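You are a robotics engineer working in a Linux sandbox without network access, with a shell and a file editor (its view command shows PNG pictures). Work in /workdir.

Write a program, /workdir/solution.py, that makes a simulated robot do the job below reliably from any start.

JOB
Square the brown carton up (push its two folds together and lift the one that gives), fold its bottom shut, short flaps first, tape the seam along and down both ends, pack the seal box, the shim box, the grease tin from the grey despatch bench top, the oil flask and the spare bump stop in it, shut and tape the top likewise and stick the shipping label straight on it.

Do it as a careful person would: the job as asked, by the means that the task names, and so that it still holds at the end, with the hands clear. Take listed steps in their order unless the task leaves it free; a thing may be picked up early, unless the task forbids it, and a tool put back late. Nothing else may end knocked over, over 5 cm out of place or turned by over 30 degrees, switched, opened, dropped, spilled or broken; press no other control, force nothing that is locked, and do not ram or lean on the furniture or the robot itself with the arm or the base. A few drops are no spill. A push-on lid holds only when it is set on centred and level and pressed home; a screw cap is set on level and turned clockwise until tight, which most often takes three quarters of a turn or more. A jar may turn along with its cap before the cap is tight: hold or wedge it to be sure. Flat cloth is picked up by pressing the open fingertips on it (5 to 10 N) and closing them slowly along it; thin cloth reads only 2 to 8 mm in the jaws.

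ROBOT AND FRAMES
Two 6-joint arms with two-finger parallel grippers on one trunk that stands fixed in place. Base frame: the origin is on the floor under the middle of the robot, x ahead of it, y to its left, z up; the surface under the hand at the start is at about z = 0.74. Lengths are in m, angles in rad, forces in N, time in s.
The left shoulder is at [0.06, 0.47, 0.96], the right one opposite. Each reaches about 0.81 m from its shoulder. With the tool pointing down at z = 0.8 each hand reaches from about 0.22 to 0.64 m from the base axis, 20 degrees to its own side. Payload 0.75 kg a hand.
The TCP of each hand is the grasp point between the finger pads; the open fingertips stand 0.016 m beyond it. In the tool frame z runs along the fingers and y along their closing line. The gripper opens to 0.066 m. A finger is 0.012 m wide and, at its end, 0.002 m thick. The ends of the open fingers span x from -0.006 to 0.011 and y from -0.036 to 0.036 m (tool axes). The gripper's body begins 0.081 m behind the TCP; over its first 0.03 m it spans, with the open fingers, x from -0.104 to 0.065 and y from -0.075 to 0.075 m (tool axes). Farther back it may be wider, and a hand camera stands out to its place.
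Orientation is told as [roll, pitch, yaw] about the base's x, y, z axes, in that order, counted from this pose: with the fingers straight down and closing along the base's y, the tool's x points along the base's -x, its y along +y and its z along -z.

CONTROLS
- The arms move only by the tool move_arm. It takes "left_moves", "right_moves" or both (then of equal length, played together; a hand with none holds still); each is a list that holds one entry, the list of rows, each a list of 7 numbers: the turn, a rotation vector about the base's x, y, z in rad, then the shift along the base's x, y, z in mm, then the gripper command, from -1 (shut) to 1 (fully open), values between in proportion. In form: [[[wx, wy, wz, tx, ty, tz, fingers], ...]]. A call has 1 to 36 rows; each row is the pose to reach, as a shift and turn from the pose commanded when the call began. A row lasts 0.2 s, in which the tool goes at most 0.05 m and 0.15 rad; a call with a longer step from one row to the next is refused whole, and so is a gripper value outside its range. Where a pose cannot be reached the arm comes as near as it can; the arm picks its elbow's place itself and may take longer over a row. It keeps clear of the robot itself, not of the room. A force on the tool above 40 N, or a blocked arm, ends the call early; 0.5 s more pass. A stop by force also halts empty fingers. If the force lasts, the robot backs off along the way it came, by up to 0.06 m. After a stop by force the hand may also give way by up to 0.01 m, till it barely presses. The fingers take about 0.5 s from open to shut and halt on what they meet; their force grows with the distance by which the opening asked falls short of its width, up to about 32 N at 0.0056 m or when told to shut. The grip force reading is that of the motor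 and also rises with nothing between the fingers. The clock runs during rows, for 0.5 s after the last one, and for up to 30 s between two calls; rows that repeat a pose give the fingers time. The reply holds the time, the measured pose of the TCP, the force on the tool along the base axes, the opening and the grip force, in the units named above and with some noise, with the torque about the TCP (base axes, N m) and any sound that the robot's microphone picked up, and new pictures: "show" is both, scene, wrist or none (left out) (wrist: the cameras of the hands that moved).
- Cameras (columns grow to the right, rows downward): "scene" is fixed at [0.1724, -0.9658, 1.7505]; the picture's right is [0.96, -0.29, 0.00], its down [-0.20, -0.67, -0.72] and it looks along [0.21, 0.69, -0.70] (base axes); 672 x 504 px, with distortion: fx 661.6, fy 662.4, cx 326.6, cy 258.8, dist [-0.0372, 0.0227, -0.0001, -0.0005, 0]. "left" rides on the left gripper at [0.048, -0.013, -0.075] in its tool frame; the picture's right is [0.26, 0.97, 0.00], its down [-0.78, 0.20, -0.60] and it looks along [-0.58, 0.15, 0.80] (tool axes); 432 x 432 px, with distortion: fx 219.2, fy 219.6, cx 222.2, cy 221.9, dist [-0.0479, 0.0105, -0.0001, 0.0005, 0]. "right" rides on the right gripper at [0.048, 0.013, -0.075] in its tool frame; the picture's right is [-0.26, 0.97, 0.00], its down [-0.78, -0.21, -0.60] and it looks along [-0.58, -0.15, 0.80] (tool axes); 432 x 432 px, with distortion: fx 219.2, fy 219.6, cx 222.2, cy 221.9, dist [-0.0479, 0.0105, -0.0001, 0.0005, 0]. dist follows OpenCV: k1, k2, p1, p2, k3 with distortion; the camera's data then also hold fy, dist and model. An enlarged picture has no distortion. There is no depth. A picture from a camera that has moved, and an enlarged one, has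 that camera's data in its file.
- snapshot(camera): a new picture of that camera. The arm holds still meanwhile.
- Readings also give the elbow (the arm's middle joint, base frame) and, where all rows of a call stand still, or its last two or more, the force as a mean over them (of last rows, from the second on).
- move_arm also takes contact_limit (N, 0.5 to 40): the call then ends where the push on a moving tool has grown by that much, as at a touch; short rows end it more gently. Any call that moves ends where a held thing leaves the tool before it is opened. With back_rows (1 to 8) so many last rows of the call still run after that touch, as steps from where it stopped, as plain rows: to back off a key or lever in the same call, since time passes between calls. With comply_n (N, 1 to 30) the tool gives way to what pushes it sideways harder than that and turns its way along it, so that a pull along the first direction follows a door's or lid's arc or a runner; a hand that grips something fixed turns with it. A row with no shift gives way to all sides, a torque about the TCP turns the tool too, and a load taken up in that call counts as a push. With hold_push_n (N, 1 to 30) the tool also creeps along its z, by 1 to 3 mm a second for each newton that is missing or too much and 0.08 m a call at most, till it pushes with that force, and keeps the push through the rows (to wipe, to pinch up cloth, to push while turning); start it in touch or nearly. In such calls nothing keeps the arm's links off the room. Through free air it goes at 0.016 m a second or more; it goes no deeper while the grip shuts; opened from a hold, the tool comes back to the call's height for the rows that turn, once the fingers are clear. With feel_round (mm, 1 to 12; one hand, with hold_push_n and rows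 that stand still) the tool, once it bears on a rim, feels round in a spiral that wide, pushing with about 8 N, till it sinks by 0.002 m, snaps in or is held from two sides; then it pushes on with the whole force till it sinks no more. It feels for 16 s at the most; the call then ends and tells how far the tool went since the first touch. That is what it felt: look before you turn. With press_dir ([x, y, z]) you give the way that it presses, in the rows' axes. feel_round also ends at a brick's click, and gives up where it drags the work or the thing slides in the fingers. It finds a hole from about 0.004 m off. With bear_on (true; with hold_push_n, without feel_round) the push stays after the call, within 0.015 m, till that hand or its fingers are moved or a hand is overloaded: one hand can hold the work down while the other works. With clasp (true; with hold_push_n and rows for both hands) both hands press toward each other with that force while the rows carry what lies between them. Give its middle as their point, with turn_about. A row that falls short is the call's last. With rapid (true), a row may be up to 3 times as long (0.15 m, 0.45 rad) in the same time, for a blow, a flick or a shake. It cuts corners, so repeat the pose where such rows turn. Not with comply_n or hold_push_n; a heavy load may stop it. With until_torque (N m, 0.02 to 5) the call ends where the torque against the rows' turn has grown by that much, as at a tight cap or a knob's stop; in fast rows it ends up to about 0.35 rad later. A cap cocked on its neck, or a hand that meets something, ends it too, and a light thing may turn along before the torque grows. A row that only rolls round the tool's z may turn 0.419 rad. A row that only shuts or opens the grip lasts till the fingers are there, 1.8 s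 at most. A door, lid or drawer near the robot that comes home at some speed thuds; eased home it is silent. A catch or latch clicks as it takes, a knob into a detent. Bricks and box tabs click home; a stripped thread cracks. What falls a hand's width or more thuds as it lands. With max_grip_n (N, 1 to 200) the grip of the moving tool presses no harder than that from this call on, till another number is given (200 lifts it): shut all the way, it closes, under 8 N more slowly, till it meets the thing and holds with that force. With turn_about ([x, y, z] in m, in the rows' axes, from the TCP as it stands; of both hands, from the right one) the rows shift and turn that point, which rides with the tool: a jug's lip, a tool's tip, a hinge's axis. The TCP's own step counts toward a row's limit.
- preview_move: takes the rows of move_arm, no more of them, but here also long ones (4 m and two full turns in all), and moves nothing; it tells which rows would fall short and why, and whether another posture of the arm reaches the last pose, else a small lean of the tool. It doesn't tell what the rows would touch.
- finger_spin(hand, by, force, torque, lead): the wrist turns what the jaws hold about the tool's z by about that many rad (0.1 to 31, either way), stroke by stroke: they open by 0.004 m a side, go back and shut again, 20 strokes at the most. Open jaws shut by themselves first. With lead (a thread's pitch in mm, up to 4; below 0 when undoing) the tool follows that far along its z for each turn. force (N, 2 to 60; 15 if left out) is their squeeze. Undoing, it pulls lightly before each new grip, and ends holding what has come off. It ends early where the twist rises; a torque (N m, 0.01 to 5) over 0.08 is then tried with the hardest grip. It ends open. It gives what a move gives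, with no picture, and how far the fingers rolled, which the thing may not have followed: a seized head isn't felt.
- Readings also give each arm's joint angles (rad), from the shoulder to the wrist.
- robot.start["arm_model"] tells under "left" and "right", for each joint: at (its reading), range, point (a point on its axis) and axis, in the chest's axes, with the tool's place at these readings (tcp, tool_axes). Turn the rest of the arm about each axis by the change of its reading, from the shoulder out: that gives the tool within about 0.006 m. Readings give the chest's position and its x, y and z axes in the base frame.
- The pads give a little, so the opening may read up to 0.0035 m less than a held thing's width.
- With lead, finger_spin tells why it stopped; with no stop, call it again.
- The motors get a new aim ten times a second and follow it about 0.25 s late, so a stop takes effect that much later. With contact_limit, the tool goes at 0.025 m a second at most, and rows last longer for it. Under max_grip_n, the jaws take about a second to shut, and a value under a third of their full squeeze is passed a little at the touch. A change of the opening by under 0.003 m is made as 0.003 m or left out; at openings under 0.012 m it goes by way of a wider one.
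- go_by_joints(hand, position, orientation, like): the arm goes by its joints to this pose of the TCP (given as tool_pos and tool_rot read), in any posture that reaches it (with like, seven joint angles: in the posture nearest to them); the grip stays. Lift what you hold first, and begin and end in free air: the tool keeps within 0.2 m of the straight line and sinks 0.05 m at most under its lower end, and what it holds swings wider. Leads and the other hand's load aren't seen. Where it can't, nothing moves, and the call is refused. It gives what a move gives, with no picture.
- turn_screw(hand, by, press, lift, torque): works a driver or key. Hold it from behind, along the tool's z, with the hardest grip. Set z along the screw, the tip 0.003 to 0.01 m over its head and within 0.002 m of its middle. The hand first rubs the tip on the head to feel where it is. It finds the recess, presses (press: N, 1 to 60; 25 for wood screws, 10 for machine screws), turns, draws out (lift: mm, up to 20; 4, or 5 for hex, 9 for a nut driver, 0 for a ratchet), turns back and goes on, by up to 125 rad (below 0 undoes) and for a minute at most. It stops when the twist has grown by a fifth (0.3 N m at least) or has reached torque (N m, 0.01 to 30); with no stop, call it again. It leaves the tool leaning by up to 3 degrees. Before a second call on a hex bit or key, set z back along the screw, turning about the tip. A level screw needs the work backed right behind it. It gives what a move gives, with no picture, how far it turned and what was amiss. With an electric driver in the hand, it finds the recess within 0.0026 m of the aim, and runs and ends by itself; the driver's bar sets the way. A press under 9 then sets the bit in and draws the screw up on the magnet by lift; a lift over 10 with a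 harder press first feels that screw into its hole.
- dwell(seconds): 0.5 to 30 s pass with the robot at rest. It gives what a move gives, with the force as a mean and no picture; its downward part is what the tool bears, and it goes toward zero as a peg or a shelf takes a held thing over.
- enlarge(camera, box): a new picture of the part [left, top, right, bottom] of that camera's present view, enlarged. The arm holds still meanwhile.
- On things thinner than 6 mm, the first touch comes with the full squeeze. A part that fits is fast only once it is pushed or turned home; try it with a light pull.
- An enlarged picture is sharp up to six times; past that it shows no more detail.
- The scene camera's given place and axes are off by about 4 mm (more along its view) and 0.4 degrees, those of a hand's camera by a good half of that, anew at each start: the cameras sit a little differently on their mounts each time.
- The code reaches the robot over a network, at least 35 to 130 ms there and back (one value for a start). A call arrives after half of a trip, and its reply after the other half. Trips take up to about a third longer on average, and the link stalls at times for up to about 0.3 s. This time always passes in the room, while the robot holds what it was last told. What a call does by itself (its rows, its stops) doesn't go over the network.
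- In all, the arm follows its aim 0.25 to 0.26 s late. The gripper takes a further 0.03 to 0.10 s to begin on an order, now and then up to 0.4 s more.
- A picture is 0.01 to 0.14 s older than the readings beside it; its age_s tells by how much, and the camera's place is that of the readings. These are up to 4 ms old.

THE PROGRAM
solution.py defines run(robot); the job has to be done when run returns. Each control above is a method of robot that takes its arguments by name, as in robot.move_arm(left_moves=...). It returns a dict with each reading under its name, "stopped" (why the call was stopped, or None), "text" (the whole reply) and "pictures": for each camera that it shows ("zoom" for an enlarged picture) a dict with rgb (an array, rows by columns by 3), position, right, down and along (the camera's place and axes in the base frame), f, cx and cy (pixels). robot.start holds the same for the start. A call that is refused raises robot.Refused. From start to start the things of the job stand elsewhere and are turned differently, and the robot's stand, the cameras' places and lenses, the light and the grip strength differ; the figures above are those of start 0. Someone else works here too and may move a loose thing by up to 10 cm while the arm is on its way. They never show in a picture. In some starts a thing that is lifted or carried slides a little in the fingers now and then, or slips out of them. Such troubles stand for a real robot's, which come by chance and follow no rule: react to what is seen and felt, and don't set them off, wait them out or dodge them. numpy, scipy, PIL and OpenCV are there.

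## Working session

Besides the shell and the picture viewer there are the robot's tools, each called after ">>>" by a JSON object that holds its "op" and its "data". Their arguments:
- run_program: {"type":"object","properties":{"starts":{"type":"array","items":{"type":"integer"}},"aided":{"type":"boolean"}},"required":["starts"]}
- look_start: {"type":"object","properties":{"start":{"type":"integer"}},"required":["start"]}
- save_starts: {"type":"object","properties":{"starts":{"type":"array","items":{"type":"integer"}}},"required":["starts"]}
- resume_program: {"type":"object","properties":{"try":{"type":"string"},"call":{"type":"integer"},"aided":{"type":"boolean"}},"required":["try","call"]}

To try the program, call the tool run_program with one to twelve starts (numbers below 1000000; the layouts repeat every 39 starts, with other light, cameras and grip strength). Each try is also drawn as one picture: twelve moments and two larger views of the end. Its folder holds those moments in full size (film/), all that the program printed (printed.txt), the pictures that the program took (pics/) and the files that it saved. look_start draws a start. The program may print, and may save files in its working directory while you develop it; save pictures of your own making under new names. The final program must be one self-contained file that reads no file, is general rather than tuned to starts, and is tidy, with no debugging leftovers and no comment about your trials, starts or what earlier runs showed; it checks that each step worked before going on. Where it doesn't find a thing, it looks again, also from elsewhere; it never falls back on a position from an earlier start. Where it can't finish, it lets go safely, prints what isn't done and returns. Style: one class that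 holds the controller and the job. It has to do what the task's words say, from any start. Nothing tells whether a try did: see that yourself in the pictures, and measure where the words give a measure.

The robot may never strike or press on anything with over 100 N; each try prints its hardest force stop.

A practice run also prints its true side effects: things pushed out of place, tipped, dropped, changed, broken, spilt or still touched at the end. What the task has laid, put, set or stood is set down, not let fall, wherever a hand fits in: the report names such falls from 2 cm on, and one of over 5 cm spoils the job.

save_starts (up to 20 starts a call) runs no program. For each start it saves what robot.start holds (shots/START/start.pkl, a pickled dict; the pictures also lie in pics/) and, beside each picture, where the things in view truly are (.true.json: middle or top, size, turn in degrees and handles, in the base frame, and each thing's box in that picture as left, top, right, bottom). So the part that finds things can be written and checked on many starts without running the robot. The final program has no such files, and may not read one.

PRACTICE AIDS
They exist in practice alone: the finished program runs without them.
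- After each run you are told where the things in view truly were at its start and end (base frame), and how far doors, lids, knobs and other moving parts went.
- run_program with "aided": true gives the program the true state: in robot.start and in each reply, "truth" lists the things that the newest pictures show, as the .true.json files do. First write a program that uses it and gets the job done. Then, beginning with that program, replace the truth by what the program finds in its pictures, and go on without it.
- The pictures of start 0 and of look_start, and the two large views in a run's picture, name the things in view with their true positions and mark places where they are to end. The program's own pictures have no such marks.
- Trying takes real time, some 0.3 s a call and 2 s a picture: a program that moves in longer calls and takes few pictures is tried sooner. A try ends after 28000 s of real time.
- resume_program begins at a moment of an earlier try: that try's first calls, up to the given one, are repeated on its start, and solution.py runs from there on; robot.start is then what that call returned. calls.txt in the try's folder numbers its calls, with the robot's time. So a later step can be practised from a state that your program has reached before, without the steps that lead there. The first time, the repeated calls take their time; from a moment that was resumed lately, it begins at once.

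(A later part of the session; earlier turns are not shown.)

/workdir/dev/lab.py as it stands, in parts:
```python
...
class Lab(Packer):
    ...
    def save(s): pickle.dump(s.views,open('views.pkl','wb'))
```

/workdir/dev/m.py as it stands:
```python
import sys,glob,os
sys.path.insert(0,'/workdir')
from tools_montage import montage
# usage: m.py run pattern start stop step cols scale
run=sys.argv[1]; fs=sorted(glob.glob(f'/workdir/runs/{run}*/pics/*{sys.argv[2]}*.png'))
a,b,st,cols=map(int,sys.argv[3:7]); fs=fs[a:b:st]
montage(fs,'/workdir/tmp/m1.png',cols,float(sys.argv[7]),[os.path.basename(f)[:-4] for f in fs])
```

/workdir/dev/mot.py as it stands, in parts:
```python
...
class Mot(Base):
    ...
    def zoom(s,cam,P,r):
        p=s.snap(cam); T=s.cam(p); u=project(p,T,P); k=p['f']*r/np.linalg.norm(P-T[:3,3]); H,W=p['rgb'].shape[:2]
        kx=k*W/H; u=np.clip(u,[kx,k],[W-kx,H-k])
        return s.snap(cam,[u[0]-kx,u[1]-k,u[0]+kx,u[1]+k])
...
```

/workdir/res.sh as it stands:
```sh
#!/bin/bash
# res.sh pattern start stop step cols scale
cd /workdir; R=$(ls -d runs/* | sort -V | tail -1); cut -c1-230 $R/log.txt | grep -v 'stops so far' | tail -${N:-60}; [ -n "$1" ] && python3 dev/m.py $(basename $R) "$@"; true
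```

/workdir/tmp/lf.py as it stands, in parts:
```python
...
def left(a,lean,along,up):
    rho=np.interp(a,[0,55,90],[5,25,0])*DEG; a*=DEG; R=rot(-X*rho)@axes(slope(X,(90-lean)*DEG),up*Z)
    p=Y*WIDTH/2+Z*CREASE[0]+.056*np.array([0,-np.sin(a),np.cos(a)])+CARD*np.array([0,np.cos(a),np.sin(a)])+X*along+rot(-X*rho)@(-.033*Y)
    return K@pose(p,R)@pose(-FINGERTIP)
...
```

```bash
cd /workdir; N=110 ./res.sh | sed 's/ L \[.*o0.0[0-9]* R/ R/'; python3 - <<'E'
import glob,sys
from PIL import Image
import numpy as np
R=sorted(glob.glob('/workdir/runs/0*'))[-1]
a=Image.open(sorted(glob.glob(R+'/pics/*left.png'))[-1]).crop((100,100,400,325)).resize((672,504),Image.LANCZOS); a=Image.fromarray((255*(np.array(a)/255)**.6).astype('uint8'))
z=sorted(glob.glob(R+'/pics/*zoom.png'))
o=Image.new('RGB',(1344,504)); o.paste(a,(0,0)); o.paste(Image.open(z[-2]),(672,0)); o.save('tmp/m1.png')
E
```

```text
[127 167] [  0.14   0.   -90.  ] est [ 0.139 -0.002  0.   ] roller [0.138 0.002 0.   ] slip [ 0. -0.  1. -4.  0.  0.] R [ 0.5   -0.183  1.063] e[-2. -0.  0.] F[ 9  5 -4] 
[129 170] [  0.136   0.    -90.     -4.   ] est [0.132 0.001 0.001] roller [ 0.137  0.002 -0.   ] slip [-0. -0.  1. -1.  0. -2.] R [ 0.493 -0.175  1.064] e[ 11. -16.   2.
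[131 171] [  0.136   0.    -90.     -5.   ] est [0.128 0.002 0.001] roller [ 0.137  0.002 -0.   ] slip [ 0.  0.  1.  0.  0. -3.] R [ 0.49  -0.172  1.064] e[ 13. -18.   2.
[133 172] [  0.136   0.    -90.     -6.   ] est [0.124 0.004 0.001] roller [ 0.136  0.003 -0.001] slip [-0.  1.  0. -0.  0. -4.] R [ 0.489 -0.169  1.064] e[ 16. -20.   3.
[135 173] [  0.136   0.    -90.     -7.   ] est [0.117 0.005 0.001] roller [ 0.137  0.006 -0.002] slip [-1.  1.  1. -1.  0. -6.] R [ 0.485 -0.165  1.064] e[ 17. -21.   3.
[137 174] [  0.136   0.    -90.     -8.   ] est [0.102 0.008 0.002] roller [ 0.123  0.008 -0.002] slip [-1.  1.  1. -1.  0. -7.] R [ 0.478 -0.157  1.064] e[ 14. -17.   3.
[138 180] text ['heard: rip, rip']
[139 180] [  0.04    0.066 -80.     -1.     -9.   ] est [ 0.074 -0.006  0.06 ] roller [ 0.094 -0.006  0.06 ] slip [-2.  1.  1. -2.  1. -6.] R [ 0.408 -0.12   1.125] e[ 19
[140 180]  C [ 0.33  -0.066  0.875] x [ 0.82 -0.58  0.01] z [-0.    0.01  1.  ] th89 b[90 90 90 90] t[0 -0 ? ?]
[144 188] side hold C [ 0.323 -0.061  0.875] x [ 0.82 -0.57  0.  ] z [-0.    0.01  1.  ] th90 b[90 90 90 90] t[0 -0 ? ?]
[145 195] text ['heard: rip, rip, rip, rip']
[146 195] [ -0.1     0.066 -35.     -1.     -8.   ] est [-0.109 -0.001  0.058] roller [-0.101 -0.003  0.066] slip [-0.  1.  1. -2.  1. -4.] R [0.162 0.054 1.071] e[ 1. -0
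[147 196] text ['heard: rip']
[148 196] [ -0.12    0.066 -35.     -1.     -7.   ] est [-0.13  -0.     0.058] roller [-0.121 -0.003  0.066] slip [-1.  0.  1. -2.  1. -4.] R [0.146 0.066 1.071] e[ 1.  0
[149 197] text ['heard: rip']
[150 197] [ -0.125   0.066 -35.     -1.     -7.   ] est [-0.134 -0.001  0.058] roller [-0.127 -0.003  0.065] slip [-1.  1.  0. -2.  1. -4.] R [0.142 0.069 1.071] e[1. 0. 
[152 198] [ -0.13    0.066 -35.     -1.     -7.   ] est [-0.14  -0.001  0.058] roller [-0.132 -0.003  0.065] slip [-1.  1.  0. -2.  1. -4.] R [0.137 0.072 1.071] e[1. 0. 
[154 200] [ -0.135   0.066 -35.     -1.     -7.   ] est [-0.145 -0.     0.058] roller [-0.137 -0.003  0.065] slip [-1.  1.  1. -2.  1. -4.] R [0.133 0.075 1.071] e[ 1.  1
[156 200] [ -0.14    0.066 -35.     -1.     -7.   ] est [-0.149 -0.     0.058] roller [-0.141 -0.004  0.065] slip [-1.  1.  0. -2.  1. -4.] R [0.13  0.078 1.071] e[ 1.  0
[157 202] text ['heard: rip']
[158 202] [ -0.145   0.066 -35.     -1.     -7.   ] est [-0.154 -0.     0.058] roller [-0.146 -0.002  0.065] slip [-0.  1.  1. -2.  1. -3.] R [0.126 0.081 1.071] e[ 2.  0
[160 203] [ -0.15    0.066 -35.     -1.     -7.   ] est [-0.159 -0.     0.058] roller [-0.151 -0.002  0.065] slip [-1.  1.  0. -2.  1. -4.] R [0.121 0.084 1.071] e[1. 1. 
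[162 204] [ -0.155   0.066 -35.     -1.     -7.   ] est [-0.165 -0.     0.058] roller [-0.156 -0.003  0.065] slip [-1.  1.  0. -2.  1. -4.] R [0.117 0.087 1.071] e[ 2.  0
[164 205] [ -0.16    0.066 -35.     -1.     -7.   ] est [-0.179 -0.001  0.051] roller [-0.178 -0.004  0.049] slip [-1.  1.  1. -2.  1. -0.] R [0.108 0.091 1.067] e[-4.  2
[165 208] text ['heard: rip']
[166 208] [ -0.176   0.036 -35.     10.5  ] est [-0.155  0.007  0.042] roller [-0.172  0.005  0.024] slip [-2. -0.  0. -5.  2.  7.] R [0.126 0.092 1.049] e[-49.  12.   2.
[167 210] text ['heard: rip']
[168 210] [ -0.176   0.    -35.     10.5  ] est [-0.153  0.006  0.006] roller [-0.171  0.002 -0.013] slip [-3. -1. -0. -7.  3.  8.] R [0.127 0.09  1.014] e[-47.  10.   4.
[169 212] text ['heard: snap']
[170 212] [ -0.176   0.    -56.      7.5  ] est [-0.154  0.007  0.014] roller [-0.179  0.003 -0.   ] slip [-3. -0. -0. -7.  3.  8.] R [0.167 0.06  1.059] e[-34.  11.   9.
[172 216] [ -0.17   0.1  -56.  ] est [-0.17   0.001  0.105] roller [-0.189  0.001  0.094] slip [-3. -0. -1. -4.  1.  6.] R [0.157 0.06  1.153] e[-2.  0.  4.] F[  2 -16 -1
[173 216]  C [ 0.329 -0.065  0.875] x [ 0.84 -0.55  0.  ] z [-0.  0.  1.] th90 b[90 90 90 90] t[? -0 ? ?]
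[174 217] CK taped 174
[177 228] R [ 0.36  -0.518  0.829] e[ 1. -0.  4.] F[2 0 1] o0.0220
[179 231] set roller [ 0.415 -0.249 -0.107] slip [-3. -2.  2. -3.  8.  1.] R [ 0.359 -0.518  0.765] e[0. 0. 0.] F[-2  0  5] o0.0217
[182 235]  C [ 0.329 -0.066  0.875] x [ 0.83 -0.55  0.  ] z [-0.  0.  1.] th90 b[90 90 90 90] t[1 -0 ? ?]
[182 235] None
[185 241]  C [ 0.323 -0.051  0.875] x [ 0.88 -0.48 -0.  ] z [ 0. -0.  1.] th90 b[90 90 90 90] t[? ? -0 3]
[186 242] CK back 186
```

View /workdir/tmp/m1.png

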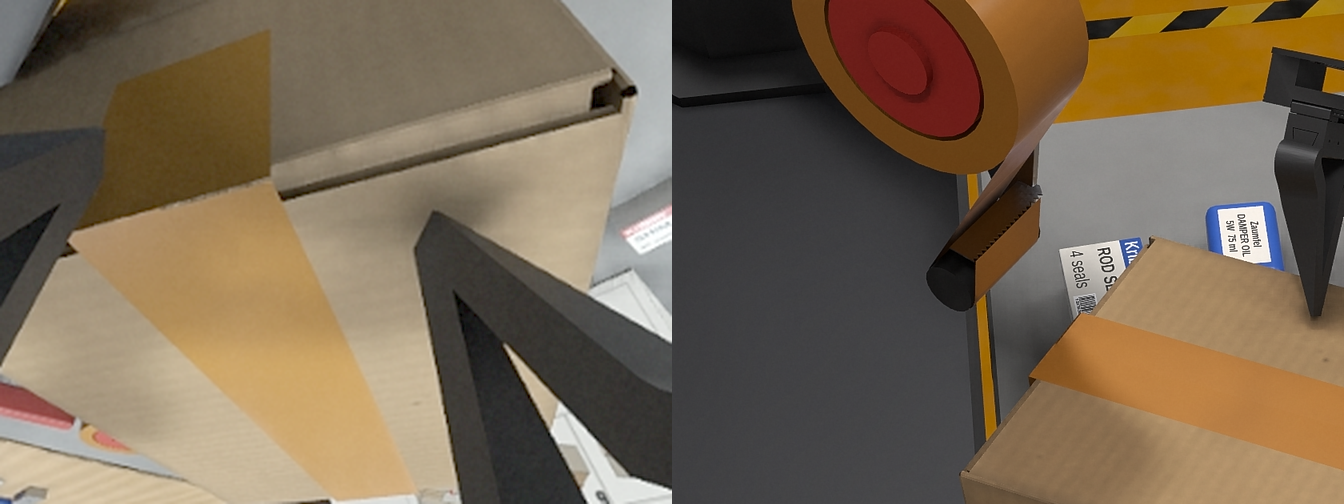

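```bash
cd /workdir; ls; ls src dev; wc -l src/* dev/*.py
```

```text
dev
mk.sh
pics
res.sh
runs
shots
solution.py
src
start0
tmp
tools_montage.py
dev:
base.py
body.py
cal.pkl
cart.py
dry.py
dryq.py
e1.py
e10.py
e11.py
e12.py
e2.py
e3.py
e4.py
e5.py
e6.py
e7.py
e8.py
e9.py
f1.py
f10.py
f11.py
f12.py
f2.py
f3.py
f4.py
f5.py
f6.py
f7.py
f8.py
f9.py
g.py
lab.py
m.py
mot.py
off.py
plot.py

src:
a_geom.py
b_vision.py
c_motion.py
  205 src/a_geom.py
   12 src/b_vision.py
  137 src/c_motion.py
  103 dev/base.py
   16 dev/body.py
   60 dev/cart.py
   35 dev/dry.py
    9 dev/dryq.py
   32 dev/e1.py
   14 dev/e10.py
   24 dev/e11.py
   23 dev/e12.py
    8 dev/e2.py
   24 dev/e3.py
   12 dev/e4.py
   11 dev/e5.py
   20 dev/e6.py
   25 dev/e7.py
   25 dev/e8.py
   32 dev/e9.py
   46 dev/f1.py
    8 dev/f10.py
    5 dev/f11.py
    7 dev/f12.py
   23 dev/f2.py
   50 dev/f3.py
   16 dev/f4.py
   10 dev/f5.py
    5 dev/f6.py
   12 dev/f7.py
    7 dev/f8.py
    4 dev/f9.py
  134 dev/g.py
   49 dev/lab.py
    7 dev/m.py
   92 dev/mot.py
   13 dev/off.py
   14 dev/plot.py
 1329 total
```

```bash
cd /workdir; cat src/a_geom.py src/b_vision.py src/c_motion.py
```

```text
import cv2
import numpy as np
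from scipy.ndimage import map_coordinates
from scipy.optimize import least_squares
from scipy.spatial.transform import Rotation

X, Y, Z = np.eye(3)
DEG = np.pi / 180
TABLE = 0.74
SIDE = {"left": 1, "right": -1}
JOINT_LOW = np.array([-3.05, -1.815, 0.035, -3.05, 0.2, -3.05])
JOINT_HIGH = np.array([3.05, 1.22, 3.106, 3.05, 2.199, 3.05])
STIFFNESS = np.array([50, 250, 260, 75, 250, 8.6])
TOOL_DOWN = np.diag([-1.0, 1.0, -1.0])
FINGERTIP = np.array([0.0025, 0.0, 0.016])

# Carton: inner length and width, card thickness, and for the long and the short sides the
# crease's distance from the walls' middle and the flap's length.
LENGTH, WIDTH, CARD = 0.24, 0.17, 0.0035
CREASE, FLAP, SLOT = (0.051, 0.047), (0.085, 0.086), 0.004


class Trouble(Exception):
    """A step of the job cannot be finished."""


# ---------------------------------------------------------------- geometry


def rot(vector):
    return cv2.Rodrigues(np.asarray(vector, float))[0]


def rotvec(matrix):
    return Rotation.from_matrix(matrix[:3, :3]).as_rotvec()


def unit(vector):
    return np.asarray(vector, float) / np.linalg.norm(vector)


def wrap(angle, period=2 * np.pi):
    return (angle + period / 2) % period - period / 2


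def heading(angle):
    return np.array([np.cos(angle), np.sin(angle), 0.0])


def bearing(vector):
    return np.arctan2(vector[1], vector[0])


def pose(position=(0, 0, 0), axes=np.eye(3)):
    result = np.eye(4)
    result[:3, :3], result[:3, 3] = axes, position
    return result


def inverse(frame):
    return pose(-frame[:3, :3].T @ frame[:3, 3], frame[:3, :3].T)


def apply(frame, points):
    return np.asarray(points, float) @ frame[:3, :3].T + frame[:3, 3]


def shifted(frame, step):
    return pose(step) @ frame


def turned(frame, vector, about):
    return pose(about - rot(vector) @ about, rot(vector)) @ frame


def nudged(frame, change):
    """The frame shifted by change[:3] and turned in its place by change[3:]."""
    return pose(frame[:3, 3] + change[:3], rot(change[3:]) @ frame[:3, :3])


def difference(start, end):
    return np.r_[end[:3, 3] - start[:3, 3], rotvec(end[:3, :3] @ start[:3, :3].T)]


def blend(start, end, share):
    return nudged(start, difference(start, end) * share)


def axes(z, x):
    """Axes with z as given and x as near as can be to the given one."""
    z = unit(z)
    x = unit(x - z * np.dot(x, z))
    return np.c_[x, np.cross(z, x), z]


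def tip_pose(point, z, x):
    """Tool pose with the middle between the fingertips at point."""
    return pose(point, axes(z, x)) @ pose(-FINGERTIP)


def slope(towards, angle):
    """Direction that runs along towards and dips by angle."""
    return np.cos(angle) * unit(towards) - np.sin(angle) * Z


# ---------------------------------------------------------------- arms


def shoulder(hand):
    return np.array([0.06, 0.47 * SIDE[hand], 0.96])


def chain(hand, joints):
    """Tool pose, elbow and wrist for the six joint angles."""
    turn = -SIDE[hand] * Z
    upper = rot(turn * joints[0]) @ rot(Y * joints[1])
    fore = upper @ rot(Y * joints[2])
    tool = fore @ rot(turn * joints[3]) @ rot(Y * joints[4]) @ rot(turn * joints[5])
    elbow = shoulder(hand) + upper @ [0.06, 0, 0.3]
    wrist = elbow + 0.3 * fore[:, 2]
    return pose(wrist + 0.2 * tool[:, 2], tool), elbow, wrist


def forward(hand, joints):
    return chain(hand, joints)[0]


def lag(hand, joints, way):
    """How far the soft joints trail their command, by weight and by friction, when turning that way."""

    def height(angles):
        tool, elbow, wrist = chain(hand, angles)
        return 0.3 * elbow[2] + 0.3 * wrist[2] + 0.4 * tool[2, 3]

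    weight = np.array([height(joints + step) - height(joints) for step in 1e-4 * np.eye(6)]) / 1e-4
    friction = np.abs(weight) * [0, 0.029, 0.022, 0.02, 0, 0] + [0.0022, 0.0028, 0.003, 0.002, 0.004, 0.002]
    return weight * [0, 0.052, 0.037, 0.1, 0.04, 0] + way * friction


def joints_for(hand, frame, near=np.zeros(6)):
    """Joint angles for a tool pose that follow on from near, and their margin (below 0: out of reach).

    The wrist is always bent the same way, so that it never has to pass through straight.
    """
    sign = -SIDE[hand]
    wrist = frame[:3, 3] - 0.2 * frame[:3, 2] - shoulder(hand)
    upper, crook, reach = np.hypot(0.06, 0.3), np.arctan2(0.06, 0.3), np.linalg.norm(wrist)
    bend = np.arccos(np.clip((reach**2 - upper**2 - 0.09) / (0.6 * upper), -1, 1))
    lean = np.arctan2(np.hypot(*wrist[:2]), wrist[2]) - np.arctan2(0.3 * np.sin(bend), upper + 0.3 * np.cos(bend))
    rest = (rot(Z * bearing(wrist)) @ rot(Y * (lean + bend))).T @ frame[:3, :3]
    joints = np.array([sign * bearing(wrist), lean - crook, bend + crook, sign * bearing(rest[:, 2]),
                       np.arccos(np.clip(rest[2, 2], -1, 1)), sign * bearing(rest[2] * [-1, 1, 0])])
    joints[[3, 5]] = near[[3, 5]] + wrap(joints[[3, 5]] - near[[3, 5]])
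    return joints, min((joints - JOINT_LOW).min(), (JOINT_HIGH - joints).min(), 10 * (0.603 - reach))


def pressed(hand, frame, force, point=FINGERTIP):
    """The pose to aim at so that the soft arm, held up at frame, pushes with this force at a point of the tool."""
    joints = joints_for(hand, frame)[0]
    levers = [apply(forward(hand, joints + step), point) - apply(frame, point) for step in 1e-4 * np.eye(6)]
    return forward(hand, joints + np.array(levers) @ force / 1e-4 / STIFFNESS)


def leaned(hand, frame, reach=0.59):
    """The pose, leaned about its TCP towards the shoulder as far as the arm's length asks."""
    for _ in range(45):
        if np.linalg.norm(apply(frame, -0.2 * Z) - shoulder(hand)) <= reach:
            break
        frame = nudged(frame, np.r_[0, 0, 0, 2 * DEG * unit(np.cross(shoulder(hand) - frame[:3, 3], frame[:3, 2]))])
    return frame


def room(hand, frames):
    """The arm's least margin on a way through these poses."""
    joints, least = joints_for(hand, frames[0])
    for start, end in zip(frames, frames[1:]):
        for share in (0.25, 0.5, 0.75, 1):
            joints, margin = joints_for(hand, blend(start, end, share), joints)
            least = min(least, margin)
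    return least


# ---------------------------------------------------------------- carton


def carton_panels(frame, corner=np.pi / 2, flaps=np.zeros(8)):
    """Middles, axes and half sizes of the four walls, the four upper and the four lower flaps.

    The frame lies in the middle of the walls, x along the long ones and z along the creases between
    them. Each group runs -y, +x, +y, -x. Corner is the angle between the walls, 0 when flat.
    """
    across = np.array([np.cos(corner), np.sin(corner), 0.0])
    middles, turns, halves = np.zeros((12, 3)), np.zeros((12, 3, 3)), np.zeros((12, 3))
    for i in range(4):
        sign, short = (1 if i < 2 else -1), i % 2
        along, size = (sign * across, WIDTH) if short else (sign * X, LENGTH)
        foot = sign * X * LENGTH / 2 if short else -sign * across * WIDTH / 2
        out = np.array([along[1], -along[0], 0.0])
        middles[i], turns[i], halves[i] = foot + out * CARD / 2, [along, Z, out], [size / 2, CREASE[short], CARD / 2]
        for k, up in ((4 + i, Z), (8 + i, -Z)):
            cos, sin = np.cos(flaps[k - 4]), np.sin(flaps[k - 4])
            run, face = cos * up - sin * out, cos * out + sin * up
            middles[k] = foot + up * CREASE[short] + run * FLAP[short] / 2 + face * CARD / 2
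            turns[k], halves[k] = [along, run, face], [size / 2 - SLOT, FLAP[short] / 2, CARD / 2]
    return apply(frame, middles), turns @ frame[:3, :3].T, halves
def arm_foot(hand, errors):
    return shifted(turned(np.eye(4), errors[6:9], shoulder(hand)), errors[9:12])


def true_pose(hand, errors, joints):
    """True tool pose for joint readings. Errors: six joint offsets, the arm's turn and shift, its camera's."""
    return arm_foot(hand, errors) @ forward(hand, joints + errors[:6])


def camera_pose(view):
    left, _, right = np.linalg.svd(np.array([view["right"], view["down"], view["along"]], float).T)
    return pose(view["position"], left @ right)
class Packer:
    """Moves the two arms, looks through the cameras and does the job."""

    def __init__(self, robot):
        self.robot = robot
        self.state = dict(robot.start)
        self.errors = {hand: np.zeros(18) for hand in SIDE}
        self.way = {hand: np.zeros(6) for hand in SIDE}
        self.grip = {hand: 1.0 for hand in SIDE}
        self.goal = {hand: self.tool(hand) for hand in SIDE}
        self.aim, self.command = {}, {}
        self.rest_free(SIDE)
        self.mount = {hand: inverse(self.reading(hand)) @ camera_pose(robot.start["pictures"][hand]) for hand in SIDE}

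    # ------------------------------------------------------------ readings

    def call(self, name, **arguments):
        reply = getattr(self.robot, name)(**arguments)
        self.state.update(reply)
        return reply

    def reading(self, hand):
        turn = Rotation.from_euler("xyz", self.state[hand + "_tool_rot"]).as_matrix()
        return pose(self.state[hand + "_tool_pos"], turn @ TOOL_DOWN)

    def joints(self, hand):
        return joints_for(hand, self.reading(hand))[0]

    def tool(self, hand):
        """Where the tool truly is."""
        return true_pose(hand, self.errors[hand], self.joints(hand))

    def solve(self, hand, frame, near):
        """Joint readings at which the tool is truly at frame."""
        errors = self.errors[hand]
        joints, margin = joints_for(hand, inverse(arm_foot(hand, errors)) @ frame, near)
        if margin < -0.1:
            raise Trouble(f"the {hand} arm cannot reach {frame[:3, 3].round(2)}")
        return joints - errors[:6]

    # ------------------------------------------------------------ moving

    def rest_free(self, hands):
        """These hands touch nothing, so their readings tell where their commands lie."""
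        for hand in hands:
            self.aim[hand] = self.joints(hand)
            self.command[hand] = forward(hand, self.aim[hand] + lag(hand, self.aim[hand], self.way[hand]))

    def play(self, rows, grip, **options):
        """Sends the arms through rows of joint angles. Tells whether they got through."""
        self.grip.update(grip or {})
        for first in range(0, len(next(iter(rows.values()))), 36):
            moves = {}
            for hand in rows:
                start, steps = self.command[hand], []
                for joints in rows[hand][first:first + 36]:
                    self.way[hand] = np.clip(self.way[hand] + (joints - self.aim[hand]) / 0.002, -1, 1)
                    step = difference(self.command[hand], forward(hand, joints + lag(hand, joints, self.way[hand])))
                    step /= max(1, np.linalg.norm(step[:3]) / 0.049, np.linalg.norm(step[3:]) / 0.148)
                    self.aim[hand], self.command[hand] = joints, nudged(self.command[hand], step)
                    step = difference(start, self.command[hand])
                    steps.append(np.r_[step[3:], 1000 * step[:3], self.grip[hand]].tolist())
                moves[hand + "_moves"] = [steps]
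            if self.call("move_arm", **moves, **options)["stopped"]:
                for hand in SIDE:
                    self.aim[hand], self.command[hand] = self.joints(hand), self.reading(hand)
                    self.goal[hand] = self.tool(hand)
                return False
        return True

    def move(self, speed=0.15, spin=0.6, grip=None, rest=1, free=(), options=None, **paths):
        """Takes each named hand along straight lines through its pose or poses, both in step.

        The hands in free touch nothing at the end.
        """
        paths = {hand: list(np.reshape(path, (-1, 4, 4))) for hand, path in paths.items()}
        legs = max([1] + [len(path) for path in paths.values()])
        for hand in grip or {}:
            paths.setdefault(hand, [self.goal[hand]] * legs)
        times, routes, rows = np.full(legs, 1e-3), {}, {}
        for hand, path in paths.items():
            routes[hand] = [true_pose(hand, self.errors[hand], self.aim[hand])] + path
            steps = np.array([difference(a, b) for a, b in zip(routes[hand], path)])
            times = np.max([times, np.linalg.norm(steps[:, :3], axis=1) / speed,
                            np.linalg.norm(steps[:, 3:], axis=1) / spin], axis=0)
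        clock = np.linspace(0, times.sum(), int(times.sum() / 0.2) + 2)[1:]
        marks = np.r_[np.interp(clock, np.r_[0, np.cumsum(times)], np.arange(legs + 1)), [legs] * rest]
        for hand, route in routes.items():
            joints, rows[hand] = self.aim[hand], []
            for mark in marks:
                leg = min(int(mark), legs - 1)
                joints = self.solve(hand, blend(route[leg], route[leg + 1], mark - leg), joints)
                rows[hand].append(joints)
        self.goal.update({hand: path[-1] for hand, path in paths.items()})
        done = self.play(rows, grip, **(options or {}))
        if done:
            self.rest_free(free)
        return done

    def swing(self, grip=None, **targets):
        """Takes each named hand through free air by its joints to its pose."""
        ends, count = {}, 1
        self.goal.update(targets)
        for hand, frame in targets.items():
            start, end = self.aim[hand], self.solve(hand, frame, np.zeros(6))
            way = [forward(hand, joints) for joints in np.linspace(start, end, 11)]
            steps = np.array([difference(a, b) for a, b in zip(way, way[1:])])
            count = max(count, 10 * np.linalg.norm(steps[:, :3], axis=1).max() / 0.045,
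                        10 * np.linalg.norm(steps[:, 3:], axis=1).max() / 0.14, np.abs(end - start).max() / 0.2)
            ends[hand] = start, end
        rows = {hand: [*np.linspace(start, end, int(count) + 2)[1:], end] for hand, (start, end) in ends.items()}
        if not self.play(rows, grip):
            raise Trouble("an arm met something on its way")
        self.rest_free(targets)

    def settle(self, *hands):
        """Brings hands that touch nothing exactly to their goals."""
        for _ in range(2):
            off = [hand for hand in hands if np.linalg.norm((self.tool(hand) - self.goal[hand])[:3, 3]) > 0.002]
            if off:
                self.move(free=off, **{hand: self.goal[hand] for hand in off})

    def back_off(self, hand, distance):
        return self.goal[hand] @ pose(-distance * Z)

    # ------------------------------------------------------------ looking

    def picture(self, camera, box=None):
        """A picture with its camera's name and the joint angles that it was taken at."""
        if box is None:
            reply = self.call("snapshot", camera=camera)
        else:
            reply = self.call("enlarge", camera=camera, box=[int(edge) for edge in box])
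        view = dict(next(iter(reply["pictures"].values())), camera=camera)
        if camera in SIDE:
            view.update(joints=self.joints(camera))
        return view
```

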